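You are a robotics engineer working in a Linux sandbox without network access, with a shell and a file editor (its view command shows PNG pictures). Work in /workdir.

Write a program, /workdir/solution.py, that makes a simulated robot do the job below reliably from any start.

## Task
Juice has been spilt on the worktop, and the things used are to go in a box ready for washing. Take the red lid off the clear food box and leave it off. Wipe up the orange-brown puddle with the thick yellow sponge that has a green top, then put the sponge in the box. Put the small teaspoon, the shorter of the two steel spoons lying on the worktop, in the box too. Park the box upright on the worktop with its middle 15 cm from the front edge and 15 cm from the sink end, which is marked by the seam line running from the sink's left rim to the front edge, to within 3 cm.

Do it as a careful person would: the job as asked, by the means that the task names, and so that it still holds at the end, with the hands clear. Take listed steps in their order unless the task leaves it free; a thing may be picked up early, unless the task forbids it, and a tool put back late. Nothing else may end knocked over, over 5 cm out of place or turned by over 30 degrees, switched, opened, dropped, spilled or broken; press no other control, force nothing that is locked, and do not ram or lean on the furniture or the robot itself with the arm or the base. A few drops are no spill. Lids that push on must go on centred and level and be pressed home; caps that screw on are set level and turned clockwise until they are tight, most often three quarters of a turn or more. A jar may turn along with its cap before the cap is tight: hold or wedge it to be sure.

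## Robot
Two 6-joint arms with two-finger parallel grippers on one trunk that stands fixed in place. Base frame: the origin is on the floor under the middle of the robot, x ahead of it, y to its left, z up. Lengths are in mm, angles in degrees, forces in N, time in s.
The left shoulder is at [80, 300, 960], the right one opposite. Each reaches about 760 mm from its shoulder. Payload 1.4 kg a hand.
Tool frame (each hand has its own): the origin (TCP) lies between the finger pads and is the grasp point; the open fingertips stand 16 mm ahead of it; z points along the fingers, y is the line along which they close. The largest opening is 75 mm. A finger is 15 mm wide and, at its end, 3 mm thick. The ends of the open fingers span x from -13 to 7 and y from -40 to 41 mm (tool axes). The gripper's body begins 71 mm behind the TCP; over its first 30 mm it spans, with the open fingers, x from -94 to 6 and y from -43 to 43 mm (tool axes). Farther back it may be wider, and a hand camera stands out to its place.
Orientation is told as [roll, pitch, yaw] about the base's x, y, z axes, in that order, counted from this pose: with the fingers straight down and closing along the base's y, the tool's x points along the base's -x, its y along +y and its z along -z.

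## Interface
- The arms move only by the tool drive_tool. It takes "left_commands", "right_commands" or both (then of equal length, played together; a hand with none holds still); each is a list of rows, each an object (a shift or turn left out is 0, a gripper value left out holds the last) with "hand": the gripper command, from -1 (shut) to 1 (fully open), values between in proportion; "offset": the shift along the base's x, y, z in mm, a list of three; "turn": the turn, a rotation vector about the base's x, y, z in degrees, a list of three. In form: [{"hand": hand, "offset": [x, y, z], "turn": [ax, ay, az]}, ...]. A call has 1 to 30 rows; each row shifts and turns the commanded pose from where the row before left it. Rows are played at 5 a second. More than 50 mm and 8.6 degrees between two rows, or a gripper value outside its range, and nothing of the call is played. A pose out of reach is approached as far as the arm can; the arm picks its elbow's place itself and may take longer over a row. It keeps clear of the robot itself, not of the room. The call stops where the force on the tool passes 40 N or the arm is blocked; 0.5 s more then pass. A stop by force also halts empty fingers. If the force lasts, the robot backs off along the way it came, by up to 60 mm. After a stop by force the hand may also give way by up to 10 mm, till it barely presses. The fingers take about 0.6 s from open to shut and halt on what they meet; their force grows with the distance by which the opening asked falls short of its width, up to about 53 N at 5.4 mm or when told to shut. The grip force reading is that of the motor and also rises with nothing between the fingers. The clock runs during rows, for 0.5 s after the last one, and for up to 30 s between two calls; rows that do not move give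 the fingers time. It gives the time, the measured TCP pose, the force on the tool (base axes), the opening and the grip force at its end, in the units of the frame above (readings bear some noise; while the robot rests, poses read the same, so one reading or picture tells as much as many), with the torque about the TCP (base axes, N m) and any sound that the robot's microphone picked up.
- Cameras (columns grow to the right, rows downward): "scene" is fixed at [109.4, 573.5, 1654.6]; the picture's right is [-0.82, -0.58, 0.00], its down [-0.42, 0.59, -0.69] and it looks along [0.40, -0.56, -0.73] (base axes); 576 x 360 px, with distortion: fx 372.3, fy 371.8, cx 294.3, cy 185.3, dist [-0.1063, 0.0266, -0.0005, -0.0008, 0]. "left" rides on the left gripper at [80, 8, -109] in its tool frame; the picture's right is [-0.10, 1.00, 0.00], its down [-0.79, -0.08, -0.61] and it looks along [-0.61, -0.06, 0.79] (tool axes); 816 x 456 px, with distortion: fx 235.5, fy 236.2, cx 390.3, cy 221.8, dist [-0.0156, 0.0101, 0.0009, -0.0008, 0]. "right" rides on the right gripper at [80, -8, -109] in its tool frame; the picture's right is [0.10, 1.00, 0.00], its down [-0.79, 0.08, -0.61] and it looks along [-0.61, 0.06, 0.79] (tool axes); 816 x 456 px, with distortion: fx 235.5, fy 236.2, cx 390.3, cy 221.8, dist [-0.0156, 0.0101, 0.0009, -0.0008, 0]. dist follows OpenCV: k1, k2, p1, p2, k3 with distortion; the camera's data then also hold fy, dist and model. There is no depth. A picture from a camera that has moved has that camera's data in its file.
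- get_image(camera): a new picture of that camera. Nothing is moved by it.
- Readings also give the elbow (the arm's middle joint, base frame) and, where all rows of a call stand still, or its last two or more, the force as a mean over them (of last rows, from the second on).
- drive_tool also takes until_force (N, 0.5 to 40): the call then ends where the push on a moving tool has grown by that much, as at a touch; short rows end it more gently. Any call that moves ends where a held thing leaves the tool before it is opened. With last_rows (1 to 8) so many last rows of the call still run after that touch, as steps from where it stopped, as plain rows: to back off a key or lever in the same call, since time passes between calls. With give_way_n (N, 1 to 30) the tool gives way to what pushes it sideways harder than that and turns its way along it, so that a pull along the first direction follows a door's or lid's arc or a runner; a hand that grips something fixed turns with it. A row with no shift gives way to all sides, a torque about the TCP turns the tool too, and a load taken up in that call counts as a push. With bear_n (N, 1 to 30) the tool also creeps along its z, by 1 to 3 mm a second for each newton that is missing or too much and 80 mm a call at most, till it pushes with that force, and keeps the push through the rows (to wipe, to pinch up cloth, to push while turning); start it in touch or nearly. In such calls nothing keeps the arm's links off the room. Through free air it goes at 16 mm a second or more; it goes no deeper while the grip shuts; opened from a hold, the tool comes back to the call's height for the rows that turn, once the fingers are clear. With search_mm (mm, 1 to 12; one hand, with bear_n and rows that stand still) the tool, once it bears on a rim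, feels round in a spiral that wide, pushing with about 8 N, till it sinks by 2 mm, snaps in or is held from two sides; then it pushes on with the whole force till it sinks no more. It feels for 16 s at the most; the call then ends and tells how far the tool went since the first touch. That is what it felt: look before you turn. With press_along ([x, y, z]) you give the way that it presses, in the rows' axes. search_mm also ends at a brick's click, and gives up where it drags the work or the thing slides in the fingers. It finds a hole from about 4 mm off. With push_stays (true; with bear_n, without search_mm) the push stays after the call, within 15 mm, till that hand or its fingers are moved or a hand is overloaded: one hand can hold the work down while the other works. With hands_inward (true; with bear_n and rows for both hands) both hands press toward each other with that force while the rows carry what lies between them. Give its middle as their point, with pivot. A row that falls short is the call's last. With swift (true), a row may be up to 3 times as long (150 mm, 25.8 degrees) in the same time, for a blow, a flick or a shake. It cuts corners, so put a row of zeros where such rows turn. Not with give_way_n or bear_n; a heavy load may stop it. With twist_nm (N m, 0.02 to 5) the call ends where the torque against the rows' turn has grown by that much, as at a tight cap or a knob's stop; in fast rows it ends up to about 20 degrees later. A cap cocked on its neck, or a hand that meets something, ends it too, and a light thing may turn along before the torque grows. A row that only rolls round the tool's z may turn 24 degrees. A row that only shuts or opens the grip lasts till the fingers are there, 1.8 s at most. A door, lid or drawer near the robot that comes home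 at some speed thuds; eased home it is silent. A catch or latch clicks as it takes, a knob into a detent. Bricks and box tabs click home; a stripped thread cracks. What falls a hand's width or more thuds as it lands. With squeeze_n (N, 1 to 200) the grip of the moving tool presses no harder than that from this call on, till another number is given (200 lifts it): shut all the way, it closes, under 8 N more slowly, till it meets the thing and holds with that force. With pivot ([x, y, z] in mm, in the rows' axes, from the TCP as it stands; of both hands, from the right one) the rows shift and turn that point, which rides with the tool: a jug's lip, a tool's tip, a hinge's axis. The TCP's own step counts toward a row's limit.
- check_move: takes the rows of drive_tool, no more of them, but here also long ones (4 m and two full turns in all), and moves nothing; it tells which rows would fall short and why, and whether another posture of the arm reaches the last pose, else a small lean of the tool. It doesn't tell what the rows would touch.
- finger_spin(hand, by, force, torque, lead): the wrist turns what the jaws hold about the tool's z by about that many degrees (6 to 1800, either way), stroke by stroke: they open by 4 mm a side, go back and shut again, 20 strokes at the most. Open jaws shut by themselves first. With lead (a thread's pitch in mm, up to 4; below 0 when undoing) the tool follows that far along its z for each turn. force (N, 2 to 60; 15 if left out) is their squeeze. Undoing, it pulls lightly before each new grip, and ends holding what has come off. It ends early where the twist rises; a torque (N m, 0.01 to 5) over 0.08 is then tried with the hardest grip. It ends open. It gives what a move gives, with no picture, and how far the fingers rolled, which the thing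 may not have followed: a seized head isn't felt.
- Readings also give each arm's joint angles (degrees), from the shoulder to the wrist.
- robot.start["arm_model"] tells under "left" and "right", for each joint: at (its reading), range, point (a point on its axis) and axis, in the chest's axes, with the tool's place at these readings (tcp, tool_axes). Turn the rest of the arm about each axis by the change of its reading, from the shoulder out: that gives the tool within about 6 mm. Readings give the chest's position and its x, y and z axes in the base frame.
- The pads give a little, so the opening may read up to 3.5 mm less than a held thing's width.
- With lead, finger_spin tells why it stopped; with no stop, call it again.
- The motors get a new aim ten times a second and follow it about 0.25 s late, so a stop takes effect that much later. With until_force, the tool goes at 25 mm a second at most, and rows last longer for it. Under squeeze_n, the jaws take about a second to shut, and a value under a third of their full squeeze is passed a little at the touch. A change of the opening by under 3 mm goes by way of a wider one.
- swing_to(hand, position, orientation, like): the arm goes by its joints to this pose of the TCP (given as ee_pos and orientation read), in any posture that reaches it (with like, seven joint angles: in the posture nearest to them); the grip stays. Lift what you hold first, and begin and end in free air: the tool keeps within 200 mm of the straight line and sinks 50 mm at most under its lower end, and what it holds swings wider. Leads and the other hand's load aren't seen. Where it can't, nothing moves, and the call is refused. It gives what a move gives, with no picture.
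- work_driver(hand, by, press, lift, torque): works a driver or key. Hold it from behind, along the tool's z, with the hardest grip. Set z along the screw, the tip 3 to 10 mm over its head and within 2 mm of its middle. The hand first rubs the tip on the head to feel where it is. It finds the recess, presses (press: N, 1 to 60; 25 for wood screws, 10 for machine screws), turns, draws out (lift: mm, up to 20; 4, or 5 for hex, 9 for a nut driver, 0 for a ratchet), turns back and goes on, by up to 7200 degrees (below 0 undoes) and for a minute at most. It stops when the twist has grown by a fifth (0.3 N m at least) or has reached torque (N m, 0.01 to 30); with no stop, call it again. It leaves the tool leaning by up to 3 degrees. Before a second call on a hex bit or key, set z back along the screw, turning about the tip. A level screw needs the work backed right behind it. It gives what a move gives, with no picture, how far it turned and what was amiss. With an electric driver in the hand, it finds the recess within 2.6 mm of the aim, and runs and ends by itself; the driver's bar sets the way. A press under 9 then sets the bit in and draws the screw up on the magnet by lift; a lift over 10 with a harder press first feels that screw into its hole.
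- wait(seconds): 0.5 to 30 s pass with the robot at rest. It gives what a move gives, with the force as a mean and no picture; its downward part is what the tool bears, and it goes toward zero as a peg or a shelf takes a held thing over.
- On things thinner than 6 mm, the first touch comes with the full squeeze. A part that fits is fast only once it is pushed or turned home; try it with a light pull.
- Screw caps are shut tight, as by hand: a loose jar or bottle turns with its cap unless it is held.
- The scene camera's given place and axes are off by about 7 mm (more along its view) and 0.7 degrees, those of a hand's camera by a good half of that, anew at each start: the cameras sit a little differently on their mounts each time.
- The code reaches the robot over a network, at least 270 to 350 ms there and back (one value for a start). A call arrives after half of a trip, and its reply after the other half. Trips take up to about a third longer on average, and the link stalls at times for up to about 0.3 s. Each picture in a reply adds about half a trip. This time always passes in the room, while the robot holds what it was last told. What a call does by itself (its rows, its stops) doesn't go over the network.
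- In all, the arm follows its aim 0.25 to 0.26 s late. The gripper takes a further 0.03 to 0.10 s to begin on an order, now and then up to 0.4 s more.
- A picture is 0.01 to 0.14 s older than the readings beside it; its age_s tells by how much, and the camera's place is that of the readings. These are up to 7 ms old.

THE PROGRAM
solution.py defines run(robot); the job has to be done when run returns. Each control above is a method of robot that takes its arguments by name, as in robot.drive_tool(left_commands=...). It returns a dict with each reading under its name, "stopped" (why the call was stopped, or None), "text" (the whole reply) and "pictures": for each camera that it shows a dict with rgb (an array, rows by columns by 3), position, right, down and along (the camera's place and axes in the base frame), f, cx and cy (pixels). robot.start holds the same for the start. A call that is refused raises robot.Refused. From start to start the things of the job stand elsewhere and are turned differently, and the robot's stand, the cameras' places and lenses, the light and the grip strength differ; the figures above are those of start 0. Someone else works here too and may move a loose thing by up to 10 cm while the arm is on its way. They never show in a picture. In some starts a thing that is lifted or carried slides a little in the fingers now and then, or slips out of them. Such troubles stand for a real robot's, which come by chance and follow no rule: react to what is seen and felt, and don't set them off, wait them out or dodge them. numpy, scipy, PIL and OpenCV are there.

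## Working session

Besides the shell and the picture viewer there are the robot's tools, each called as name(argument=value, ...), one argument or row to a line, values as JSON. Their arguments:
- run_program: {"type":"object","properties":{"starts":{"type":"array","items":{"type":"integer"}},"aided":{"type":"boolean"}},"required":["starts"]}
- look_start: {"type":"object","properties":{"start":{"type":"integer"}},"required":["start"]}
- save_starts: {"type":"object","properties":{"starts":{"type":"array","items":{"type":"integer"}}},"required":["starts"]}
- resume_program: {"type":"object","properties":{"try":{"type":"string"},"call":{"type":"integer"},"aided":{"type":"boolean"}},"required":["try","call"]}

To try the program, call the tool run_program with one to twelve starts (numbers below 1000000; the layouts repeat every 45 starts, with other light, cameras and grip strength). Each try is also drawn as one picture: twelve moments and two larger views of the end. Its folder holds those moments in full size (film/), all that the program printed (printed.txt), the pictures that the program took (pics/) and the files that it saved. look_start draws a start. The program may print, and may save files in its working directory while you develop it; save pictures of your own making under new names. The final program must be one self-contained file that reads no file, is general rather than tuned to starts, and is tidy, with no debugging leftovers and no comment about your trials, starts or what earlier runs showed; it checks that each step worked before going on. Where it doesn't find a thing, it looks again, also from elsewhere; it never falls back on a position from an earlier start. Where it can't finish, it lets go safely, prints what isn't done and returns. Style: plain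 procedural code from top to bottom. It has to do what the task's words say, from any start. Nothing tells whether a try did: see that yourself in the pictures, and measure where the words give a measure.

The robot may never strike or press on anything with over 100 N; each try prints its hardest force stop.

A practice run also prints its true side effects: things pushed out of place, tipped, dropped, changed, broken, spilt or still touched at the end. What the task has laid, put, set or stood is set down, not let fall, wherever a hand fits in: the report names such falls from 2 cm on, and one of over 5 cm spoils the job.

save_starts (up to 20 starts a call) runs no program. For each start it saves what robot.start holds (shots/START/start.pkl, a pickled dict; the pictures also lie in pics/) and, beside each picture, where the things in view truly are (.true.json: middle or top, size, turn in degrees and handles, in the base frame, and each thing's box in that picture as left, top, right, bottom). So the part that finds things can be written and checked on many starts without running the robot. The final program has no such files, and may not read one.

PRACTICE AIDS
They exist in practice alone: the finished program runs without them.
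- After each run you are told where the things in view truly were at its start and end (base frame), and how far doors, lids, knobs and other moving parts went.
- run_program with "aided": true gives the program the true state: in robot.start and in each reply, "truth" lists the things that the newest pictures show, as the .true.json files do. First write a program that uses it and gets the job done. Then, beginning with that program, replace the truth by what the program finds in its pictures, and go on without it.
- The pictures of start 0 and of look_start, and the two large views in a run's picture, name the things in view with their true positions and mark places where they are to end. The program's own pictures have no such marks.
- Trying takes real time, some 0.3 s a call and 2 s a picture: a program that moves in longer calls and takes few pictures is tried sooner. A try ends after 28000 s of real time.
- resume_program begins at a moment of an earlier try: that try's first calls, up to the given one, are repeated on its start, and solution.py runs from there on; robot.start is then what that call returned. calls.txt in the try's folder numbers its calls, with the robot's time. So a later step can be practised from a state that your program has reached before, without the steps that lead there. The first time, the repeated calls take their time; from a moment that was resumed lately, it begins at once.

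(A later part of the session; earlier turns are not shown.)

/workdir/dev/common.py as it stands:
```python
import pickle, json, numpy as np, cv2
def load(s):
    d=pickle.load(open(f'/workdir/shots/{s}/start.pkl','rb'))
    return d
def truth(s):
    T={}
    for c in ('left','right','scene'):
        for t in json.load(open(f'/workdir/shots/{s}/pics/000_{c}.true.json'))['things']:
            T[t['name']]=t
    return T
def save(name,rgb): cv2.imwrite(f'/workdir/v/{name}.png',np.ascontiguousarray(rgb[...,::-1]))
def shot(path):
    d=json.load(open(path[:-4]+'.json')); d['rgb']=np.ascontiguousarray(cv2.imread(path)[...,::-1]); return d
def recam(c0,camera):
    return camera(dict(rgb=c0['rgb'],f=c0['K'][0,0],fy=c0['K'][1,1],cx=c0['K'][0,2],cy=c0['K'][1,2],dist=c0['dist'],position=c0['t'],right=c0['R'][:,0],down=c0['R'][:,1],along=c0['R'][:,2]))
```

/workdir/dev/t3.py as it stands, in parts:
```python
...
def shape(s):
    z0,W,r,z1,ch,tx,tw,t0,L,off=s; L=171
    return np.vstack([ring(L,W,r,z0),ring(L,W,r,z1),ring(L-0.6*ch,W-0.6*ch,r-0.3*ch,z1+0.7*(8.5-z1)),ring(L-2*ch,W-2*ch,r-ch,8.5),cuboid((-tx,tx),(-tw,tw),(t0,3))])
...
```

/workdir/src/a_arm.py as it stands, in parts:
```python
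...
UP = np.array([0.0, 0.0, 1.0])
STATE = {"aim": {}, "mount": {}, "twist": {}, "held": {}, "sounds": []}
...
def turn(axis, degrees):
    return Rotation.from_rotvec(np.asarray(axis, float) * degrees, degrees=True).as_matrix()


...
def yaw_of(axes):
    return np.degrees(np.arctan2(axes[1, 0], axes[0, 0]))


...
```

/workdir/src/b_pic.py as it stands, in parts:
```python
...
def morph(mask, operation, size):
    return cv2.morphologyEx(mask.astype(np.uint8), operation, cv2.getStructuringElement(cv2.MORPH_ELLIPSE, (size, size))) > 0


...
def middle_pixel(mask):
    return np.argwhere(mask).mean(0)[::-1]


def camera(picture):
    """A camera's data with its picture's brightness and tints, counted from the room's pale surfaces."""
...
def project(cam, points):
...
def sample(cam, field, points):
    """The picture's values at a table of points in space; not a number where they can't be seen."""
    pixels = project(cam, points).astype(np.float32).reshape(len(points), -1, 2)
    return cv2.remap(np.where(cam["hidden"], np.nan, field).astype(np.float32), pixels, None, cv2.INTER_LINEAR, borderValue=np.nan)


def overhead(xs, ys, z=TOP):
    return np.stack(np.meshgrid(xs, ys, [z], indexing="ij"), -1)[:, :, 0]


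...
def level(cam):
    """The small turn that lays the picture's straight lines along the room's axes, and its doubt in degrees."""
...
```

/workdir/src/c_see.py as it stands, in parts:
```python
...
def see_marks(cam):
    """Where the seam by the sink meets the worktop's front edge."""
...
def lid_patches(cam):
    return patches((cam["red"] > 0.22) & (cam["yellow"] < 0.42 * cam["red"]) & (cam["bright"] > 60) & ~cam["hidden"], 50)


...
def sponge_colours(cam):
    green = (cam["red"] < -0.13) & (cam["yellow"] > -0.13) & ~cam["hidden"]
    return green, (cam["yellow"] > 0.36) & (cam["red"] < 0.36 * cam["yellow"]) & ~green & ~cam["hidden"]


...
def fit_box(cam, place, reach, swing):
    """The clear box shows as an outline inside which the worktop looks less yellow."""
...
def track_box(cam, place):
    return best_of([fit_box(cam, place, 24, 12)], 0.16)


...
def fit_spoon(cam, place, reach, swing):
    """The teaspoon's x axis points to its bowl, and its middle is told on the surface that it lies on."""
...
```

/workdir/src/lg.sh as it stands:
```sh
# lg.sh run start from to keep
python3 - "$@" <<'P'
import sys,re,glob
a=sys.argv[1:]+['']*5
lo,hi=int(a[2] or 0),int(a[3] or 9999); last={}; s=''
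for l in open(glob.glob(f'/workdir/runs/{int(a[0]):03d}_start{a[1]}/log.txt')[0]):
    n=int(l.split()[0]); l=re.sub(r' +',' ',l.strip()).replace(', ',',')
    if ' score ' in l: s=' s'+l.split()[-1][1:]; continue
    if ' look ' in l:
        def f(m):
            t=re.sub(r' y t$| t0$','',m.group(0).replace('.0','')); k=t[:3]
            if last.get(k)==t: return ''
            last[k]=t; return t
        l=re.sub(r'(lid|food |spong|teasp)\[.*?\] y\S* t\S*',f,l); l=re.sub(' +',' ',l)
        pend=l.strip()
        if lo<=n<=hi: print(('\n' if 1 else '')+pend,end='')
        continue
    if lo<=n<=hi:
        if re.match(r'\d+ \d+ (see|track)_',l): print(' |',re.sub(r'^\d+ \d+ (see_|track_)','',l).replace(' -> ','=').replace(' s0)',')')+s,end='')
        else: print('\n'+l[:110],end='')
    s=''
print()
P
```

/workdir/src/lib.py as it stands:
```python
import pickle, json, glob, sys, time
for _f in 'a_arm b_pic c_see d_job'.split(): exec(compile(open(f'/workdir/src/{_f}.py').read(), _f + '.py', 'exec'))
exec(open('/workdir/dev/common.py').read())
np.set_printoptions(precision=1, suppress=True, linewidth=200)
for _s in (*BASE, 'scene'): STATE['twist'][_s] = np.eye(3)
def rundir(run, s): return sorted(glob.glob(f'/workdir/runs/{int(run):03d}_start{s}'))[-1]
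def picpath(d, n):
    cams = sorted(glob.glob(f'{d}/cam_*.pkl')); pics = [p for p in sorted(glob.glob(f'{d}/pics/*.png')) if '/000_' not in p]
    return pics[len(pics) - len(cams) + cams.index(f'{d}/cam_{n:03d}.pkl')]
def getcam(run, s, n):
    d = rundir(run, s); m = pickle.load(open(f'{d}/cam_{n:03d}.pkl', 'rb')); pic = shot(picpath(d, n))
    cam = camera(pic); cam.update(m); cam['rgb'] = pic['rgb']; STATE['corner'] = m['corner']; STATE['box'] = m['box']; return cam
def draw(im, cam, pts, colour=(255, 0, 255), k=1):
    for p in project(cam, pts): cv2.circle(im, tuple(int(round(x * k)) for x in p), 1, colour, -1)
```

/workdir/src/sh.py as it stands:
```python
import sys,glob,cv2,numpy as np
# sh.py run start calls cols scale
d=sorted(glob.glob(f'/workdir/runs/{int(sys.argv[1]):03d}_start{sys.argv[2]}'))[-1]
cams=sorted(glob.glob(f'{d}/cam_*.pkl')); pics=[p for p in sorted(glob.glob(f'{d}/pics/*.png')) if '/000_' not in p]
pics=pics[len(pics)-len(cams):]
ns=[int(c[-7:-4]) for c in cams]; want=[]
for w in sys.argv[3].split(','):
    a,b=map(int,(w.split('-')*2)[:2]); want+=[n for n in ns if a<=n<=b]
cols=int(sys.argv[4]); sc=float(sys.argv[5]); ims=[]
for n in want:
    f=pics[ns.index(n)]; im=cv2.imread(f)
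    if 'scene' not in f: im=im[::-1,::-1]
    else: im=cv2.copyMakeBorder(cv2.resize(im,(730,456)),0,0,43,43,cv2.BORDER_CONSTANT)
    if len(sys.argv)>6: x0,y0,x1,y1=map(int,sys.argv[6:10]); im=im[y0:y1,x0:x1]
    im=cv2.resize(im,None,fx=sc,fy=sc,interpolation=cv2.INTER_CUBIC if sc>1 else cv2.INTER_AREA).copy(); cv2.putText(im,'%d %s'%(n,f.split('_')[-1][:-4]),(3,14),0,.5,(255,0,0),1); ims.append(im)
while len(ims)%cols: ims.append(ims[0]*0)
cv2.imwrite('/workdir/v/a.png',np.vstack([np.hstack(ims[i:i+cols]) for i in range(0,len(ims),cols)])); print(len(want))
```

run_program(
  starts=[0,1,2,3,5,6,8,12,20,28,35,41],
  aided=true,
)

```text
start 0: the program ran to its end; ended at 387 s after 236 calls; force stops 0; side effects: none; picture: runs/051_start0/film.png
truly, at the start (base frame, mm): food box middle [620.0, 50.0, 930.0], turned 0.0 degrees; sponge middle [670.0, -160.0, 916.0]; teaspoon middle [616.0, 291.0, 907.0], turned 78.0 degrees; worktop top [760.0, 520.0, 900.0], turned -90.0 degrees; scouring pad middle [530.0, 400.0, 905.0]; top kitchen drawer middle [622.0, 85.0, 777.0], slid to 0.0 (shut 0.0, open 475.0); lid middle [620.0, 50.0, 959.0], turned 0.0 degrees; mug middle [510.0, 684.0, 954.0], turned -90.0 degrees
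truly, at the end (base frame, mm): food box middle [540.0, -119.0, 930.0], turned 10.0 degrees; sponge middle [538.0, -120.0, 920.0]; teaspoon middle [544.0, -121.0, 942.0], turned 12.0 degrees; worktop top [760.0, 520.0, 900.0], turned -90.0 degrees; scouring pad middle [530.0, 400.0, 905.0]; lid middle [502.0, 557.0, 913.0], turned -4.0 degrees; mug middle [510.0, 684.0, 954.0], turned -90.0 degrees; plain spoon middle [756.0, 442.0, 905.0], turned -2.0 degrees
truly, parts that move: top kitchen drawer slides from 0 (shut) to 475 (open) mm: 0 at the start, 0 to 0 on the way, 0 at the end; second kitchen drawer slides from 0 (shut) to 475 (open) mm: 0 at the start, 0 to 0 on the way, 0 at the end; right pan cupboard door turns from 0 (shut) to 108 (open) degrees: 0 at the start, 0 to 0 on the way, 0 at the end

start 1: the program ran to its end; ended at 372 s after 230 calls; force stops 0; side effects: none; picture: runs/051_start1/film.png
truly, at the start (base frame, mm): food box middle [570.0, 50.0, 930.0], turned 0.0 degrees; sponge middle [671.0, -121.0, 916.0]; teaspoon middle [650.0, 316.0, 907.0], turned 122.0 degrees; worktop top [710.0, 520.0, 900.0], turned -90.0 degrees; scouring pad middle [480.0, 400.0, 905.0]; top kitchen drawer middle [572.0, 85.0, 777.0], slid to 0.0 (shut 0.0, open 475.0); lid middle [570.0, 50.0, 959.0], turned 0.0 degrees; second kitchen drawer middle [572.0, 85.0, 634.0], slid to 0.0 (shut 0.0, open 475.0)
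truly, at the end (base frame, mm): food box middle [492.0, -119.0, 930.0], turned 10.0 degrees; sponge middle [493.0, -118.0, 920.0]; teaspoon middle [505.0, -119.0, 954.0], turned -173.0 degrees; worktop top [710.0, 520.0, 900.0], turned -90.0 degrees; scouring pad middle [480.0, 400.0, 905.0]; lid middle [425.0, 529.0, 913.0], turned -3.0 degrees; plain spoon middle [706.0, 442.0, 905.0], turned -2.0 degrees; side plate middle [710.0, 600.0, 910.0], turned -60.0 degrees
truly, parts that move: top kitchen drawer slides from 0 (shut) to 475 (open) mm: 0 at the start, 0 to 0 on the way, 0 at the end; second kitchen drawer slides from 0 (shut) to 475 (open) mm: 0 at the start, 0 to 0 on the way, 0 at the end

start 2: the program ran to its end; ended at 416 s after 269 calls; force stops 0; side effects: none; picture: runs/051_start2/film.png
truly, at the start (base frame, mm): food box middle [570.0, 50.0, 930.0], turned 0.0 degrees; sponge middle [618.0, -191.0, 916.0]; teaspoon middle [692.0, 163.0, 907.0], turned -21.0 degrees; worktop top [710.0, 520.0, 900.0], turned -90.0 degrees; scouring pad middle [480.0, 400.0, 905.0]; top kitchen drawer middle [572.0, 85.0, 777.0], slid to 0.0 (shut 0.0, open 475.0); lid middle [570.0, 50.0, 959.0], turned 0.0 degrees; second kitchen drawer middle [572.0, 85.0, 634.0], slid to 0.0 (shut 0.0, open 475.0)
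truly, at the end (base frame, mm): food box middle [494.0, -115.0, 930.0], turned 10.0 degrees; sponge middle [496.0, -114.0, 920.0]; teaspoon middle [497.0, -117.0, 942.0], turned 9.0 degrees; worktop top [710.0, 520.0, 900.0], turned -90.0 degrees; scouring pad middle [480.0, 400.0, 905.0]; lid middle [452.0, 545.0, 913.0], turned -3.0 degrees; mug middle [460.0, 684.0, 954.0], turned -90.0 degrees; plain spoon middle [706.0, 442.0, 905.0], turned -2.0 degrees; side plate middle [710.0, 600.0, 910.0], turned -60.0 degrees
truly, parts that move: top kitchen drawer slides from 0 (shut) to 475 (open) mm: 0 at the start, 0 to 0 on the way, 0 at the end; second kitchen drawer slides from 0 (shut) to 475 (open) mm: 0 at the start, 0 to 0 on the way, 0 at the end; third kitchen drawer slides from 0 (shut) to 475 (open) mm: 0 at the start, 0 to 0 on the way, 0 at the end

start 3: the program ran to its end; ended at 325 s after 205 calls; force stops 0; side effects: sponge was laid on the spill, not wiped over it; picture: runs/051_start3/film.png
truly, at the start (base frame, mm): food box middle [570.0, 50.0, 930.0], turned 0.0 degrees; sponge middle [548.0, -238.0, 945.0]; teaspoon middle [692.0, 249.0, 907.0], turned -3.0 degrees; worktop top [710.0, 520.0, 900.0], turned -90.0 degrees; scouring pad middle [480.0, 400.0, 905.0]; top kitchen drawer middle [572.0, 85.0, 777.0], slid to 0.0 (shut 0.0, open 475.0); lid middle [570.0, 50.0, 959.0], turned 0.0 degrees; second kitchen drawer middle [572.0, 85.0, 634.0], slid to 0.0 (shut 0.0, open 475.0)
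truly, at the end (base frame, mm): food box middle [495.0, 64.0, 930.0], turned -36.0 degrees; sponge middle [548.0, -238.0, 945.0]; teaspoon middle [692.0, 249.0, 907.0], turned -3.0 degrees; worktop top [710.0, 520.0, 900.0], turned -90.0 degrees; scouring pad middle [480.0, 400.0, 905.0]; mug middle [460.0, 684.0, 954.0], turned -90.0 degrees; lid middle [495.0, 63.0, 961.0], turned -36.0 degrees; plain spoon middle [706.0, 442.0, 905.0], turned -2.0 degrees; side plate middle [710.0, 600.0, 910.0], turned -60.0 degrees
truly, parts that move: top kitchen drawer slides from 0 (shut) to 475 (open) mm: 0 at the start, 0 to 0 on the way, 0 at the end; second kitchen drawer slides from 0 (shut) to 475 (open) mm: 0 at the start, 0 to 0 on the way, 0 at the end
Stopped: the lid did not come off
Not done: take the lid off; wipe up the puddle; put the sponge in the box; put the teaspoon in the box; park the box

start 5: the program ran to its end; ended at 442 s after 257 calls; force stops 0; side effects: none; picture: runs/051_start5/film.png
truly, at the start (base frame, mm): food box middle [520.0, 0.0, 930.0], turned 0.0 degrees; sponge middle [656.0, -130.0, 916.0]; teaspoon middle [664.0, 199.0, 907.0], turned -90.0 degrees; worktop top [660.0, 470.0, 900.0], turned -90.0 degrees; scouring pad middle [430.0, 350.0, 905.0]; mug middle [410.0, 634.0, 954.0], turned -90.0 degrees; lid middle [520.0, 0.0, 959.0], turned 0.0 degrees; plain spoon middle [656.0, 392.0, 905.0], turned -2.0 degrees; top kitchen drawer middle [522.0, 35.0, 777.0], slid to 0.0 (shut 0.0, open 475.0)
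truly, at the end (base frame, mm): food box middle [446.0, -170.0, 930.0], turned 10.0 degrees; sponge middle [454.0, -168.0, 920.0]; teaspoon middle [454.0, -175.0, 943.0], turned -150.0 degrees; worktop top [660.0, 470.0, 900.0], turned -90.0 degrees; scouring pad middle [432.0, 349.0, 905.0]; lid middle [427.0, 504.0, 913.0], turned -3.0 degrees; mug middle [410.0, 634.0, 954.0], turned -90.0 degrees; plain spoon middle [656.0, 392.0, 905.0], turned -2.0 degrees; side plate middle [660.0, 550.0, 910.0], turned -60.0 degrees; slim teaspoon middle [731.0, -424.0, 826.0], turned 1.0 degrees
truly, parts that move: top kitchen drawer slides from 0 (shut) to 475 (open) mm: 0 at the start, 0 to 0 on the way, 0 at the end; second kitchen drawer slides from 0 (shut) to 475 (open) mm: 0 at the start, 0 to 0 on the way, 0 at the end; right pan cupboard door turns from 0 (shut) to 108 (open) degrees: 0 at the start, 0 to 0 on the way, 0 at the end; spray bottle trigger turns from 0 (shut) to 20 (open) degrees: -0 at the start, -0 to -0 on the way, -0 at the end

start 6: the program ran to its end; ended at 422 s after 254 calls; force stops 0; side effects: none; picture: runs/051_start6/film.png
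truly, at the start (base frame, mm): food box middle [570.0, 0.0, 930.0], turned 0.0 degrees; sponge middle [695.0, -168.0, 916.0]; teaspoon middle [688.0, 148.0, 907.0], turned 72.0 degrees; worktop top [710.0, 470.0, 900.0], turned -90.0 degrees; scouring pad middle [480.0, 350.0, 905.0]; top kitchen drawer middle [572.0, 35.0, 777.0], slid to 0.0 (shut 0.0, open 475.0); lid middle [570.0, 0.0, 959.0], turned 0.0 degrees; second kitchen drawer middle [572.0, 35.0, 634.0], slid to 0.0 (shut 0.0, open 475.0)
truly, at the end (base frame, mm): food box middle [496.0, -171.0, 930.0], turned 11.0 degrees; sponge middle [505.0, -169.0, 920.0]; teaspoon middle [524.0, -157.0, 957.0], turned 25.0 degrees; scouring pad middle [480.0, 350.0, 905.0]; plain spoon middle [706.0, 392.0, 905.0], turned -2.0 degrees
truly, parts that move: top kitchen drawer slides from 0 (shut) to 475 (open) mm: 0 at the start, 0 to 0 on the way, 0 at the end; second kitchen drawer slides from 0 (shut) to 475 (open) mm: 0 at the start, 0 to 0 on the way, 0 at the end; third kitchen drawer slides from 0 (shut) to 475 (open) mm: 0 at the start, 0 to 0 on the way, 0 at the end

start 8: the program ran to its end; ended at 401 s after 237 calls; force stops 0; side effects: none; picture: runs/051_start8/film.png
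truly, at the start (base frame, mm): food box middle [620.0, 100.0, 930.0], turned 0.0 degrees; sponge middle [756.0, -51.0, 916.0]; teaspoon middle [729.0, 244.0, 907.0], turned 109.0 degrees; worktop top [760.0, 570.0, 900.0], turned -90.0 degrees; scouring pad middle [530.0, 450.0, 905.0]; top kitchen drawer middle [622.0, 135.0, 777.0], slid to 0.0 (shut 0.0, open 475.0); lid middle [620.0, 100.0, 959.0], turned 0.0 degrees; second kitchen drawer middle [622.0, 135.0, 634.0], slid to 0.0 (shut 0.0, open 475.0)
truly, at the end (base frame, mm): food box middle [550.0, -68.0, 930.0], turned 11.0 degrees; sponge middle [557.0, -66.0, 920.0]; teaspoon middle [565.0, -70.0, 954.0], turned -170.0 degrees; worktop top [760.0, 570.0, 900.0], turned -90.0 degrees; scouring pad middle [530.0, 450.0, 905.0]; lid middle [503.0, 603.0, 913.0], turned -5.0 degrees; mug middle [510.0, 734.0, 954.0], turned -90.0 degrees; plain spoon middle [756.0, 492.0, 905.0], turned -2.0 degrees
truly, parts that move: top kitchen drawer slides from 0 (shut) to 475 (open) mm: 0 at the start, 0 to 0 on the way, 0 at the end; second kitchen drawer slides from 0 (shut) to 475 (open) mm: 0 at the start, 0 to 0 on the way, 0 at the end; right pan cupboard door turns from 0 (shut) to 108 (open) degrees: 0 at the start, 0 to 0 on the way, 0 at the end; third kitchen drawer slides from 0 (shut) to 475 (open) mm: 0 at the start, 0 to 0 on the way, 0 at the end

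start 12: the program ran to its end; ended at 376 s after 231 calls; force stops 0; side effects: none; picture: runs/051_start12/film.png
truly, at the start (base frame, mm): food box middle [520.0, 0.0, 930.0], turned 0.0 degrees; sponge middle [648.0, -183.0, 916.0]; teaspoon middle [685.0, 124.0, 907.0], turned -12.0 degrees; worktop top [660.0, 470.0, 900.0], turned -90.0 degrees; scouring pad middle [430.0, 350.0, 905.0]; mug middle [410.0, 634.0, 954.0], turned -90.0 degrees; lid middle [520.0, 0.0, 959.0], turned 0.0 degrees; plain spoon middle [656.0, 392.0, 905.0], turned -2.0 degrees; top kitchen drawer middle [522.0, 35.0, 777.0], slid to 0.0 (shut 0.0, open 475.0)
truly, at the end (base frame, mm): food box middle [446.0, -175.0, 930.0], turned 10.0 degrees; sponge middle [451.0, -174.0, 920.0]; teaspoon middle [449.0, -183.0, 942.0], turned 11.0 degrees; worktop top [660.0, 470.0, 900.0], turned -90.0 degrees; lid middle [398.0, 495.0, 913.0], turned -2.0 degrees; scouring pad middle [430.0, 350.0, 905.0]; mug middle [410.0, 634.0, 954.0], turned -90.0 degrees; plain spoon middle [656.0, 392.0, 905.0], turned -2.0 degrees; side plate middle [660.0, 550.0, 910.0], turned -60.0 degrees; slim teaspoon middle [731.0, -424.0, 826.0], turned 1.0 degrees; patterned fork middle [739.0, -461.0, 833.0], turned 47.0 degrees; slim teaspoon middle [732.0, -433.0, 826.0], turned 12.0 degrees
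truly, parts that move: top kitchen drawer slides from 0 (shut) to 475 (open) mm: 0 at the start, 0 to 0 on the way, 0 at the end; second kitchen drawer slides from 0 (shut) to 475 (open) mm: 0 at the start, 0 to 0 on the way, 0 at the end; spray bottle trigger turns from 0 (shut) to 20 (open) degrees: -0 at the start, -0 to -0 on the way, -0 at the end

start 20: the program ran to its end; ended at 409 s after 246 calls; force stops 0; side effects: none; picture: runs/051_start20/film.png
truly, at the start (base frame, mm): food box middle [620.0, 50.0, 930.0], turned 0.0 degrees; sponge middle [822.0, -195.0, 916.0]; teaspoon middle [579.0, 302.0, 907.0], turned 3.0 degrees; worktop top [760.0, 520.0, 900.0], turned -90.0 degrees; scouring pad middle [530.0, 400.0, 905.0]; top kitchen drawer middle [622.0, 85.0, 777.0], slid to 0.0 (shut 0.0, open 475.0); lid middle [620.0, 50.0, 959.0], turned 0.0 degrees; mug middle [510.0, 684.0, 954.0], turned -90.0 degrees
truly, at the end (base frame, mm): food box middle [539.0, -123.0, 930.0], turned 10.0 degrees; sponge middle [533.0, -124.0, 920.0]; teaspoon middle [551.0, -129.0, 953.0], turned 11.0 degrees; worktop top [760.0, 520.0, 900.0], turned -90.0 degrees; scouring pad middle [530.0, 400.0, 905.0]; lid middle [502.0, 550.0, 913.0], turned -5.0 degrees; mug middle [510.0, 684.0, 954.0], turned -90.0 degrees; plain spoon middle [756.0, 442.0, 905.0], turned -2.0 degrees
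truly, parts that move: top kitchen drawer slides from 0 (shut) to 475 (open) mm: 0 at the start, 0 to 0 on the way, 0 at the end; second kitchen drawer slides from 0 (shut) to 475 (open) mm: 0 at the start, 0 to 0 on the way, 0 at the end; right pan cupboard door turns from 0 (shut) to 108 (open) degrees: 0 at the start, 0 to 0 on the way, 0 at the end

start 28: the program ran to its end; ended at 320 s after 201 calls; force stops 0; side effects: none; picture: runs/051_start28/film.png
truly, at the start (base frame, mm): food box middle [620.0, 100.0, 930.0], turned 0.0 degrees; sponge middle [674.0, -132.0, 916.0]; teaspoon middle [610.0, 191.0, 907.0], turned -164.0 degrees; worktop top [760.0, 570.0, 900.0], turned -90.0 degrees; scouring pad middle [530.0, 450.0, 905.0]; top kitchen drawer middle [622.0, 135.0, 777.0], slid to 0.0 (shut 0.0, open 475.0); lid middle [620.0, 100.0, 959.0], turned 0.0 degrees; second kitchen drawer middle [622.0, 135.0, 634.0], slid to 0.0 (shut 0.0, open 475.0)
truly, at the end (base frame, mm): food box middle [498.0, 111.0, 930.0], turned 23.0 degrees; sponge middle [494.0, 110.0, 920.0]; teaspoon middle [610.0, 192.0, 907.0], turned -164.0 degrees; worktop top [760.0, 570.0, 900.0], turned -90.0 degrees; scouring pad middle [530.0, 450.0, 905.0]; lid middle [505.0, 604.0, 913.0], turned -2.0 degrees; plain spoon middle [756.0, 492.0, 905.0], turned -2.0 degrees
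truly, parts that move: top kitchen drawer slides from 0 (shut) to 475 (open) mm: 0 at the start, 0 to 0 on the way, 0 at the end; second kitchen drawer slides from 0 (shut) to 475 (open) mm: 0 at the start, 0 to 0 on the way, 0 at the end; right pan cupboard door turns from 0 (shut) to 108 (open) degrees: 0 at the start, 0 to 0 on the way, 0 at the end
Stopped: the teaspoon was not found
Not done: put the teaspoon in the box; park the box

start 35: the program ran to its end; ended at 380 s after 232 calls; force stops 0; side effects: none; picture: runs/051_start35/film.png
truly, at the start (base frame, mm): food box middle [520.0, 100.0, 930.0], turned 0.0 degrees; sponge middle [670.0, -145.0, 916.0]; teaspoon middle [511.0, 210.0, 907.0], turned -165.0 degrees; worktop top [660.0, 570.0, 900.0], turned -90.0 degrees; scouring pad middle [430.0, 450.0, 905.0]; bowl middle [741.0, -515.0, 882.0], turned -90.0 degrees; bowl middle [741.0, -515.0, 854.0], turned -90.0 degrees; bowl middle [741.0, -515.0, 826.0], turned -90.0 degrees; patterned fork middle [739.0, -361.0, 833.0], turned 47.0 degrees; slim teaspoon middle [732.0, -333.0, 826.0], turned 12.0 degrees; small whisk middle [763.0, -378.0, 845.0], turned 84.0 degrees; slim teaspoon middle [731.0, -324.0, 826.0], turned 1.0 degrees; small fork middle [766.0, -373.0, 830.0], turned 138.0 degrees; small fork middle [775.0, -372.0, 832.0], turned 155.0 degrees; patterned spoon middle [749.0, -360.0, 833.0], turned 60.0 degrees; mug middle [746.0, -349.0, 798.0], turned -162.0 degrees
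truly, at the end (base frame, mm): food box middle [444.0, -73.0, 930.0], turned 10.0 degrees; sponge middle [446.0, -74.0, 920.0]; teaspoon middle [453.0, -75.0, 953.0], turned -161.0 degrees; worktop top [660.0, 570.0, 900.0], turned -90.0 degrees; scouring pad middle [430.0, 450.0, 905.0]; lid middle [405.0, 595.0, 913.0], turned -3.0 degrees; plain spoon middle [656.0, 492.0, 905.0], turned -2.0 degrees; mug middle [410.0, 734.0, 954.0], turned -90.0 degrees; side plate middle [660.0, 650.0, 910.0], turned -60.0 degrees; bowl middle [741.0, -515.0, 882.0], turned -90.0 degrees; top kitchen drawer middle [522.0, 135.0, 777.0], slid to 0.0 (shut 0.0, open 475.0); small whisk middle [763.0, -378.0, 845.0], turned 84.0 degrees; patterned fork middle [739.0, -361.0, 833.0], turned 47.0 degrees; bowl middle [741.0, -515.0, 854.0], turned -90.0 degrees; slim teaspoon middle [731.0, -324.0, 826.0], turned 1.0 degrees; slim teaspoon middle [732.0, -333.0, 826.0], turned 12.0 degrees
truly, parts that move: top kitchen drawer slides from 0 (shut) to 475 (open) mm: 0 at the start, 0 to 0 on the way, 0 at the end; second kitchen drawer slides from 0 (shut) to 475 (open) mm: 0 at the start, 0 to 0 on the way, 0 at the end; right pan cupboard door turns from 0 (shut) to 108 (open) degrees: 0 at the start, 0 to 0 on the way, 0 at the end; third kitchen drawer slides from 0 (shut) to 475 (open) mm: 0 at the start, 0 to 0 on the way, 0 at the end

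start 41: the program ran to its end; ended at 435 s after 259 calls; force stops 0; side effects: none; picture: runs/051_start41/film.png
truly, at the start (base frame, mm): food box middle [570.0, 50.0, 930.0], turned 0.0 degrees; sponge middle [703.0, -26.0, 916.0]; teaspoon middle [499.0, 164.0, 907.0], turned 175.0 degrees; worktop top [710.0, 520.0, 900.0], turned -90.0 degrees; scouring pad middle [480.0, 400.0, 905.0]; top kitchen drawer middle [572.0, 85.0, 777.0], slid to 0.0 (shut 0.0, open 475.0); lid middle [570.0, 50.0, 959.0], turned 0.0 degrees; second kitchen drawer middle [572.0, 85.0, 634.0], slid to 0.0 (shut 0.0, open 475.0)
truly, at the end (base frame, mm): food box middle [489.0, -121.0, 930.0], turned 10.0 degrees; sponge middle [482.0, -122.0, 920.0]; teaspoon middle [507.0, -122.0, 954.0], turned -163.0 degrees; worktop top [710.0, 520.0, 900.0], turned -90.0 degrees; scouring pad middle [480.0, 400.0, 905.0]; lid middle [446.0, 550.0, 913.0], turned -3.0 degrees; mug middle [460.0, 684.0, 954.0], turned -90.0 degrees; plain spoon middle [706.0, 442.0, 905.0], turned -2.0 degrees; side plate middle [710.0, 600.0, 910.0], turned -60.0 degrees
truly, parts that move: top kitchen drawer slides from 0 (shut) to 475 (open) mm: 0 at the start, 0 to 0 on the way, 0 at the end; second kitchen drawer slides from 0 (shut) to 475 (open) mm: 0 at the start, 0 to 0 on the way, 0 at the end; spray bottle trigger turns from 0 (shut) to 20 (open) degrees: -0 at the start, -0 to -0 on the way, -0 at the end; third kitchen drawer slides from 0 (shut) to 475 (open) mm: 0 at the start, 0 to 0 on the way, 0 at the end
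```

```bash
cd /workdir/src; sh lg.sh 51 3 50 110 | cut -c1-200; sh lg.sh 51 28 175 210 | cut -c1-160
```

```text
55 88 grip left 50 -> 49.4 f0.0 at [457,39,969]
56 89 pop_lid -> ([502,64,957] y-28 s0)
56 89 > shift_lid(([502,64,957] y-28 s0))
61 98 look left [554,164,1008] lid[496,65,961] y-36 food [496,65,930] y-35 | lid=([502,60,955] y-36) s.00
64 102 look left [555,132,960] | lid=([506,55,955] y-36) s.91
69 108 look right [434,-37,1007] | lid=None s.01
74 118 look left [446,86,1048] | lid=([499,69,958] y-36 s1) s.99
74 118 > shift_lid(([499,69,958] y-36 s0))
78 125 look left [562,162,1007] | lid=([501,62,958] y-36) s.00
81 128 look left [553,134,959] | lid=([506,57,956] y-36) s.88
86 135 look right [441,-36,1010] | lid=None s.01
91 144 look left [455,92,1051] | lid=([499,69,958] y-36 s1) s.99
91 144 > shift_lid(([499,69,958] y-36 s0))
95 151 look left [565,159,1010] | lid=([500,61,958] y-36) s.00
97 153 look left [553,133,963] | lid=([506,55,955] y-36) s.90
101 159 look right [438,-35,1014] lid[495,65,961] y-36 | lid=None s.01
106 169 look left [452,93,1052] lid[495,64,961] y-36 food [495,65,930] y-36 | lid=([498,68,958] y-36 s1) s.98
106 169 > shift_lid(([498,68,958] y-36 s0))
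110 176 look left [563,159,1003] | lid=([501,61,958] y-36) s.00

176 286 look right [413,33,1067] spong[494,110,920] | box=([494,112,937] y22) s.46
177 286 look right [413,33,1067]
177 286 sponge_in_box -> True
178 291 > load_spoon()
178 291 > take_spoon([683,268,900])
179 292 grip left 75 -> 74.6 f0.0 at [391,406,1090]
181 294 look left [526,275,1078] | spoon=None
183 297 look left [418,408,1142] | spoon=None
184 297 look scene | spoon=None
185 297 look right [401,-371,1089] | spoon=None
187 302 look left [407,154,1138] | spoon=None
189 304 look left [494,274,1053] | spoon=None
191 306 look left [557,278,1089] | spoon=None
193 308 look left [527,366,1078] | spoon=None
195 311 look left [530,185,1079] | spoon=None
197 314 look left [476,371,1086] | spoon=None
199 316 look left [478,178,1084] | spoon=None
199 316 > let_go()
```

```bash
cd /workdir/src; for s in 0 1 2 5 6 8 12 20 35 41; do echo "== $s"; n=$(grep -n 'grip left 0 ' ../runs/051_start$s/log.txt | tail -1 | cut -d: -f2 | awk '{print $1}'); sh lg.sh 51 $s $((n-4)) $((n+18)) | grep -v '^$' | cut -c1-150 | sed -E 's/lid\[[^]]*\] y[-0-9]*//; s/spong\[[^]]*\]//' | head -9; done
```

```text
== 0
195 314 look left [607,271,932] | spoon=([609,277,902] y83) s.38
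199 323 grip left 0 -> 6.1 f35.1 at [608,273,919]
200 325 take_spoon -> [-5.00,43.62]
203 330 look left [436,80,1042] teasp[453,79,1020] y-29 t22 | box=([490,51,935] y20) s.45
205 334 look left [488,52,1030] teasp[515,66,1023] y18 t19 | box=([490,52,939] y17) s.20
208 337 look left [491,55,1007] teasp[517,66,1000] y18 t18 | box=([490,53,938] y15) s.22
210 342 look left [486,50,970] food [495,60,931] y16  teasp[510,61,959] y17 t7
211 344 grip left 16 -> 16.1 f0.1 at [486,50,971]
214 348 look left [446,77,1052] food [494,60,930] y16  teasp[509,61,954] y17 t11 | box=([494,56,937] y18) s.49
== 1
190 302 look left [639,322,946] | spoon=([639,321,903] y123) s.65
194 311 grip left 0 -> 4.5 f22.6 at [638,318,913]
195 312 take_spoon -> [5.00,41.88]
198 316 look left [418,79,1030] teasp[422,71,1018] y143 t31 | box=([447,65,931] y22) s.41
200 321 look left [456,68,1030] teasp[463,70,1027] y-162 t31 | box=([451,63,929] y19) s.19
203 324 look left [461,68,997] teasp[468,69,996] y-164 t30 | box=([451,61,930] y21) s.24
205 328 look left [458,60,966] food [449,60,931] y20  teasp[465,60,961] y-162 t25
206 330 grip left 16 -> 15.7 f0.0 at [456,61,957]
209 335 look left [422,80,1037] food [449,60,930] y20  teasp[462,62,954] y-162 t13 | box=([449,66,930] y20) s.42
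== 2
229 349 look left [603,186,947] | spoon=([614,182,912] y-22) s.55
233 358 grip left 0 -> 5.9 f23.7 at [606,184,922]
234 360 take_spoon -> [-5.00,31.94]
237 363 look left [416,90,1034] teasp[431,84,1015] y-34 t19 | box=([442,69,935] y20) s.42
239 367 look left [444,70,1026] teasp[466,82,1017] y18 t20 | box=([445,67,937] y20) s.31
241 369 look left [447,68,1003] teasp[468,77,994] y16 t21 | box=([442,68,938] y20) s.31
243 373 look left [437,64,968] food [447,73,931] y19  teasp[456,74,956] y17 t16
244 375 grip left 16 -> 15.7 f0.1 at [437,65,967]
247 379 look left [419,83,1038] food [447,73,930] y19  teasp[451,71,942] y17 | box=([445,72,935] y19) s.44
== 5
215 357 look left [596,248,965] | spoon=([599,254,910] y-91) s.58
219 366 grip left 0 -> 2.1 f21.4 at [598,259,920]
220 367 take_spoon -> [5.00,42.59]
223 372 look left [387,35,1038] teasp[386,41,1026] y156 t86 | box=([435,4,940] y16) s.44
225 377 look left [441,8,1040] teasp[449,12,1028] y-156 t96 | box=([446,4,940] y15) s.27
228 380 look left [457,8,1007] teasp[463,11,995] y-156 t95 | box=([440,5,940] y16) s.30
230 384 look left [443,5,962]  teasp[447,8,950] y-156 t93
231 386 grip left 16 -> 16.2 f0.2 at [443,4,962]
234 391 look left [398,35,1047] teasp[450,5,943] y-144 t41 | box=([440,6,939] y16) s.47
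== 6
213 348 look left [596,152,952] | spoon=([596,153,907] y70) s.52
217 358 grip left 0 -> 1.7 f18.9 at [589,149,921]
218 359 take_spoon -> [-5.00,37.17]
221 364 look left [396,36,1046] teasp[425,18,1030] y-28 t94 | box=([441,10,934] y16) s.47
223 368 look left [444,8,1026] teasp[476,21,1028] y26 t90 | box=([448,8,934] y15) s.23
226 371 look left [450,9,1002] teasp[482,20,1003] y25 t89 | box=([448,9,935] y15) s.22
228 376 look left [447,6,970] food [445,8,931] y16 teasp[478,18,966] y26 t88
229 378 grip left 16 -> 15.8 f0.0 at [446,5,970]
232 382 look left [400,43,1044] food [445,8,930] y16 teasp[472,26,957] y30 t14 | box=([441,13,936] y16) s.47
== 8
198 331 look left [613,267,948] | spoon=([616,267,915] y111) s.54
202 340 grip left 0 -> 4.4 f24.6 at [616,263,929]
203 341 take_spoon -> [5.00,42.45]
206 345 look left [466,144,1039] teasp[472,146,1017] y157 t26 | box=([490,125,936] y23) s.43
208 349 look left [498,131,1024] teasp[515,142,1009] y-161 t25 | box=([494,123,938] y21) s.23
211 352 look left [504,129,1005] teasp[521,138,990] y-162 t26 | box=([493,124,938] y21) s.27
213 357 look left [500,122,973] food [499,130,931] y20  teasp[515,130,958] y-161 t19
214 359 grip left 16 -> 16.3 f0.0 at [498,123,966]
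217 364 look left [464,135,1038] food [498,130,930] y20  teasp[513,130,954] y-161 t18 | box=([496,129,936] y20) s.46
== 12
193 308 look left [628,140,958] | spoon=([633,142,909] y-14) s.49
197 317 grip left 0 -> 6.4 f20.3 at [624,145,915]
198 319 take_spoon -> [-5.00,41.58]
201 322 look left [395,32,1041] teasp[410,14,1023] y-42 t22 | box=([436,8,934] y16) s.46
203 327 look left [437,10,1023] teasp[463,15,1025] y13 t23 | box=([441,7,931] y15) s.25
205 329 look left [443,9,998] teasp[468,13,1000] y13 t22 | box=([439,8,931] y17) s.26
207 333 look left [434,4,960] food [439,6,931] y14  teasp[459,9,957] y14 t18
208 335 grip left 16 -> 16.2 f0.1 at [434,5,959]
211 340 look left [396,40,1048] food [438,6,930] y14 teasp[456,7,954] y14 t13 | box=([439,9,932] y15) s.45
== 20
205 337 look left [565,312,955] | spoon=([562,312,916] y-4) s.55
209 347 grip left 0 -> 6.1 f43.7 at [553,312,923]
210 348 take_spoon -> [-5.00,31.62]
213 352 look left [449,83,1042] teasp[473,74,1023] y-32 t12 | box=([491,58,937] y18) s.45
215 356 look left [493,58,1034] teasp[524,74,1027] y16 t20 | box=([496,57,938] y18) s.33
218 359 look left [499,57,1002] teasp[529,69,994] y15 t20 | box=([491,56,939] y18) s.33
220 364 look left [488,51,971] food [497,65,931] y16  teasp[517,63,960] y15 t14
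221 366 grip left 16 -> 16.2 f0.1 at [488,51,971]
224 370 look left [446,83,1043] food [497,65,930] y16  teasp[513,61,954] y15 t14 | box=([495,61,937] y17) s.42
== 35
191 308 look left [504,219,952] | spoon=([504,216,911] y-170) s.63
195 317 grip left 0 -> 5.0 f22.6 at [505,219,920]
196 318 take_spoon -> [5.00,32.03]
199 322 look left [420,104,1037] teasp[422,106,1024] y155 t23 | box=([437,101,935] y25) s.60
201 326 look left [447,107,1026] teasp[457,114,1014] y-153 t29 | box=([442,102,936] y25) s.28
204 329 look left [454,106,1004] teasp[463,111,993] y-152 t29 | box=([438,103,936] y24) s.28
206 334 look left [444,103,967] food [441,109,931] y20  teasp[452,108,954] y-152 t26
207 336 grip left 16 -> 16.0 f0.0 at [444,102,968]
210 341 look left [428,106,1032] food [440,109,930] y20 teasp[452,107,953] y-152 t22 | box=([440,108,935] y20) s.61
== 41
218 362 look left [493,166,960] | spoon=([490,164,916] y177) s.70
222 372 grip left 0 -> 4.8 f24.1 at [492,166,925]
223 374 take_spoon -> [5.00,31.73]
226 377 look left [426,64,1036] teasp[434,67,1017] y149 t14 | box=([444,56,935] y20) s.48
228 381 look left [454,60,1024] teasp[468,69,1012] y-158 t20 | box=([451,56,933] y20) s.25
231 384 look left [463,61,1001] teasp[475,68,989] y-158 t21 | box=([447,57,933] y19) s.27
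233 389 look left [456,58,968] food [451,67,930] y13  teasp[467,64,954] y-160 t16
234 391 grip left 16 -> 16.0 f0.1 at [452,58,957]
237 395 look left [421,72,1037]  teasp[469,64,954] y-160 t15 | box=([448,65,937] y13) s.52
```

```bash
cd /workdir/src; python3 sh.py 51 3 69 1 0.8; cp ../v/a.png ../v/b.png; python3 sh.py 51 28 181 1 0.8; python3 -c "
import cv2,numpy as np
cv2.imwrite('/workdir/v/a.png',np.hstack([cv2.imread('/workdir/v/b.png'),cv2.imread('/workdir/v/a.png')]))"
cat > t5.py <<'E'
exec(open('lib.py').read())
cam=getcam(51,3,69); raw=camera(shot(picpath(rundir(51,3),69))); tw,d=level(raw); print(Rotation.from_matrix(tw).as_rotvec(degrees=True),d, Rotation.from_matrix(cam['R']@raw['R'].T).as_rotvec(degrees=True))
print([(x.sum(),middle_pixel(x)) for x in lid_patches(cam)], project(cam,[495,65,961]))
E
python3 t5.py
```

```text
1
1
[-3.1 -0.1 -0.8] 0.10927101178006256 [-3.1 -0.1 -0.8]
[(np.int64(4670), array([405.5, 191.4]))] [[400.8 177.8]]
```

View /workdir/v/a.png

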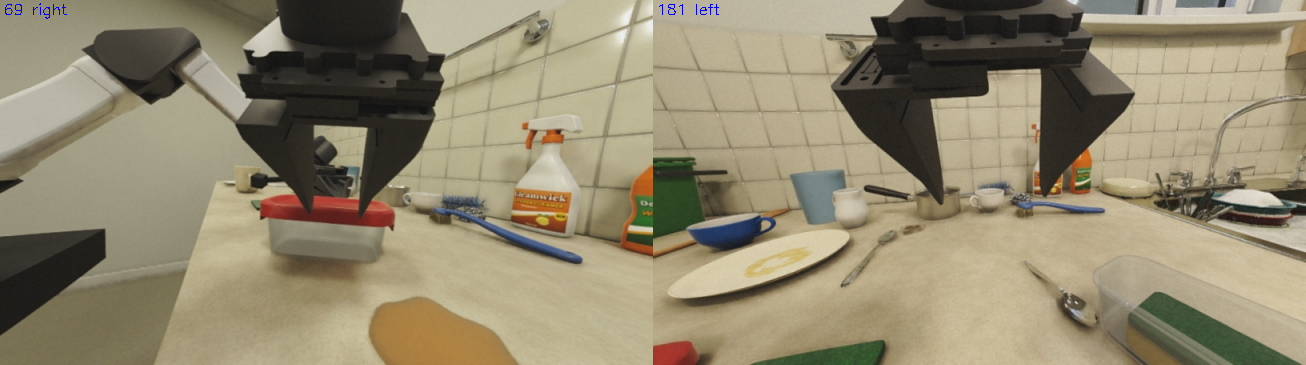

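```bash
cd /workdir/src; cat > t6.py <<'E'
exec(open('lib.py').read())
ims=[]
for s,n in ((0,214),(1,209),(2,247),(5,234),(6,232),(8,217),(12,211),(20,224),(35,210),(41,237)):
    cam=getcam(51,s,n); sc,box=fit_box(cam,(np.r_[STATE['box'][0][:2],933],STATE['box'][1]),40,18)
    g=overhead(np.arange(120,-110,-.8),np.arange(75,-75,-.8),14)@box[1].T+box[0]
    px=project(cam,g).astype(np.float32).reshape(g.shape[0],-1,2); im=cv2.remap(cam['rgb'],px,None,cv2.INTER_CUBIC)
    T=cam['truth']; d=(np.array(T['teaspoon']['centre'])-T['food box']['centre'])@turn(UP,T['food box']['yaw'])
    cv2.putText(im,'%d: %d %d %d'%(s,*d),(2,14),0,.5,(255,0,0)); ims.append(im)
save('a',cv2.resize(np.vstack([np.hstack(ims[:5]),np.hstack(ims[5:])]),None,fx=1.35,fy=1.35))
E
python3 t6.py
```

```text
(no output)
```

View /workdir/v/a.png

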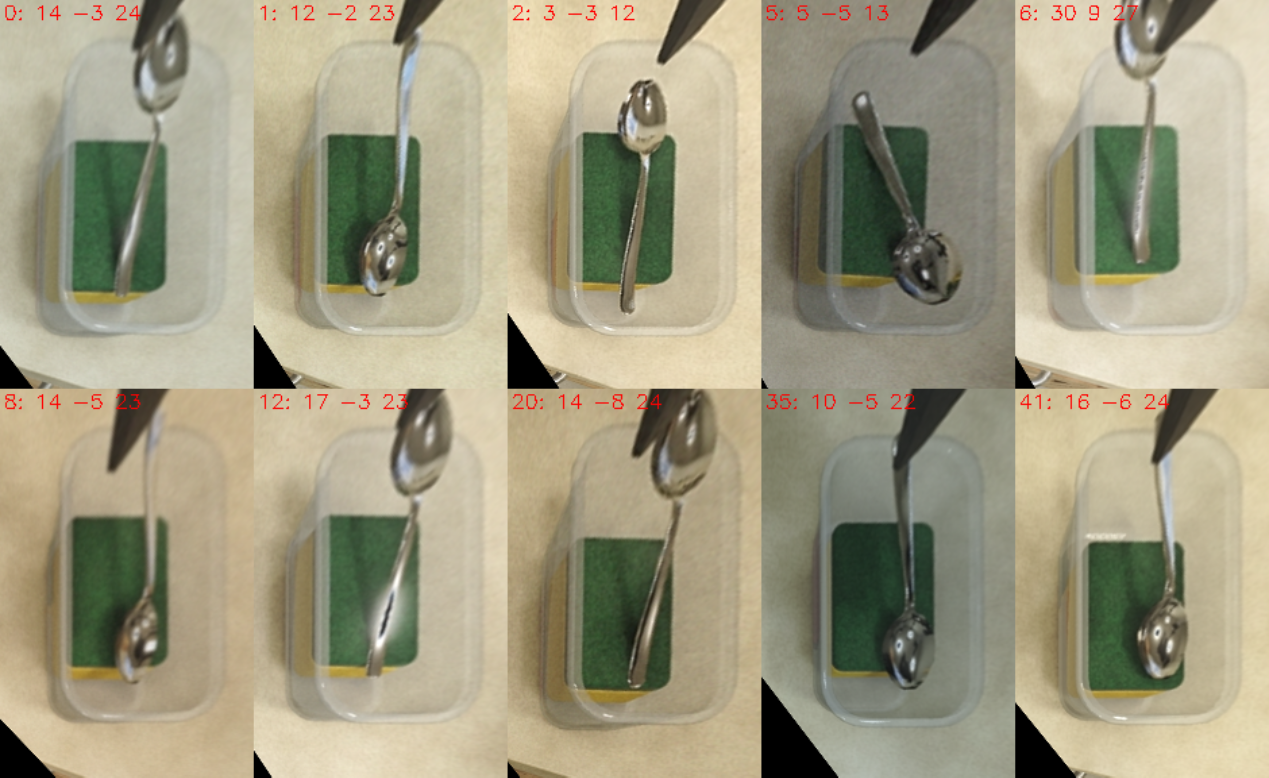

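```bash
cd /workdir/src; cat > t6.py <<'E'
exec(open('lib.py').read())
for s,n,m in ((0,214,203),(1,209,198),(2,247,237),(5,234,223),(6,232,221),(8,217,206),(12,211,201),(20,224,213),(35,210,199),(41,237,226)):
  for k in (n,m):
    cam=getcam(51,s,k); sc,box=fit_box(cam,(np.r_[STATE['box'][0][:2],933],STATE['box'][1]),40,18)
    T=cam['truth']; d=(np.array(T['teaspoon']['centre'])-T['food box']['centre'])@turn(UP,T['food box']['yaw'])
    t=time.time(); sc,sp=max([fit_spoon(cam,(box[0]+8*UP,turn(UP,w)@box[1]),30,20) for w in (0,180)],key=lambda f:f[0])
    g=overhead(np.arange(-70,71,1.),np.arange(-34,35,1.),6)@box[1].T+box[0]; green=sample(cam,sponge_colours(cam)[0],g)>0.5
    hull=cv2.fillConvexPoly(np.zeros(green.shape,np.uint8),cv2.convexHull(np.argwhere(green)[:,::-1].astype(np.int32)),1)
    print(s,d.round(),'%.2f'%sc,((sp[0]-box[0])@box[1]).round(),round(yaw_of(sp[1])-yaw_of(box[1])),'cover',(morph(hull,cv2.MORPH_ERODE,7)&~green).sum(),'%.1fs'%(time.time()-t),end='   ')
  print()
E
python3 t6.py
```

```text
0 [15. -3. 24.] 0.60 [ 25. -22.   6.] 6 cover 783 0.1s   0 [-30.  33.  90.] 0.38 [-19. -19.   5.] 20 cover 853 0.1s   
1 [13. -3. 24.] 0.52 [15. -7. 13.] -184 cover 1267 0.1s   1 [-19.  21.  88.] 0.42 [-8. 33.  5.] -187 cover 562 0.1s   
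2 [ 3. -3. 12.] 0.48 [-0.  1. 12.] -2 cover 754 0.1s   2 [-8. 16. 85.] 0.43 [-8. 39.  8.] 6 cover 832 0.1s   
5 [ 6. -6. 13.] 0.46 [ 8. -9.  9.] -161 cover 745 0.1s   5 [-47.  46.  96.] 0.44 [ 18. -18.   6.] -187 cover 179 0.1s   
6 [31. 10. 27.] 0.49 [-12. -18.   8.] -189 cover 843 0.1s   6 [-16.  15. 100.] 0.48 [-12. -18.   8.] -188 cover 0 0.1s   
8 [14. -5. 24.] 0.46 [ 25. -12.   9.] -179 cover 1140 0.1s   8 [-12.  27.  87.] 0.46 [-8. 33.  5.] -185 cover 1217 0.1s   
12 [18. -3. 24.] 0.48 [ 32. -15.  11.] 7 cover 999 0.1s   12 [-23.  16.  93.] 0.38 [-2. 38.  6.] 7 cover 123 0.1s   
20 [14. -8. 24.] 0.45 [ 18. -17.  12.] 4 cover 771 0.1s   20 [-16.  17.  93.] 0.42 [-32. -19.   7.] 4 cover 625 0.1s   
35 [11. -6. 23.] 0.47 [-6. 38. 13.] -177 cover 828 0.1s   35 [-14.   8.  94.] 0.45 [-1. 40. 12.] -182 cover 1721 0.1s   
41 [17. -7. 24.] 0.56 [ 10. -13.  10.] -180 cover 1314 0.1s   41 [-10.  11.  87.] 0.38 [-16.  35.   4.] 5 cover 1796 0.1s   
```

```bash
cd /workdir/src; cat > t7.py <<'E'
exec(open('lib.py').read())
ims=[]
for s in (0,1,2,5,6,8,12,20,35,41):
    n=int(sorted(glob.glob(rundir(51,s)+'/cam_*.pkl'))[-1][-7:-4]); cam=getcam(51,s,n); b0=np.array(truth(s)['food box']['centre'],float); c0=b0+[-235,-315,-30]
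    c=see_marks(cam); b=track_box(cam,STATE['box']); bt=np.array(cam['truth']['food box']['centre'])
    c4=see_marks(getcam(51,s,4)) if glob.glob(rundir(51,s)+'/cam_004.pkl') else None
    print(s,'corner',None if c is None else (c-c0)[:2],'box',(b[0]-bt).round(),'cam',(cam['t']-c0).round(),'first',None if c4 is None else (c4-c0)[:2])
    if s in (0,8,12):
        g=overhead(c0[0]+np.arange(160,-60,-.7),c0[1]+np.arange(220,-60,-.7)); px=project(cam,g).astype(np.float32).reshape(g.shape[0],-1,2); im=cv2.remap(cam['rgb'],px,None,cv2.INTER_CUBIC)
        cv2.circle(im,(int((c0[1]+220-c[1])/.7),int((c0[0]+160-c[0])/.7)),3,(255,0,0)); cv2.circle(im,(int(220/.7),int(160/.7)),3,(0,0,255)); ims.append(im)
save('a',np.hstack(ims))
E
python3 t7.py
```

```text
0 corner [ 6. -9.] box [-2. -3.  0.] cam [-146.    1.  283.] first [ 5. -9.]
1 corner [10. -7.] box [-1. -0.  7.] cam [-57.  17. 282.] first [ 8. -6.]
2 corner [ 8. -4.] box [-4.  2.  8.] cam [-89.   6. 283.] first [ 7. -3.]Traceback (most recent call last):
  File "/workdir/src/t7.py", line 7, in <module>
    print(s,'corner',None if c is None else (c-c0)[:2],'box',(b[0]-bt).round(),'cam',(cam['t']-c0).round(),'first',None if c4 is None else (c4-c0)[:2])
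                                                              ~^^^
TypeError: 'NoneType' object is not subscriptable
```

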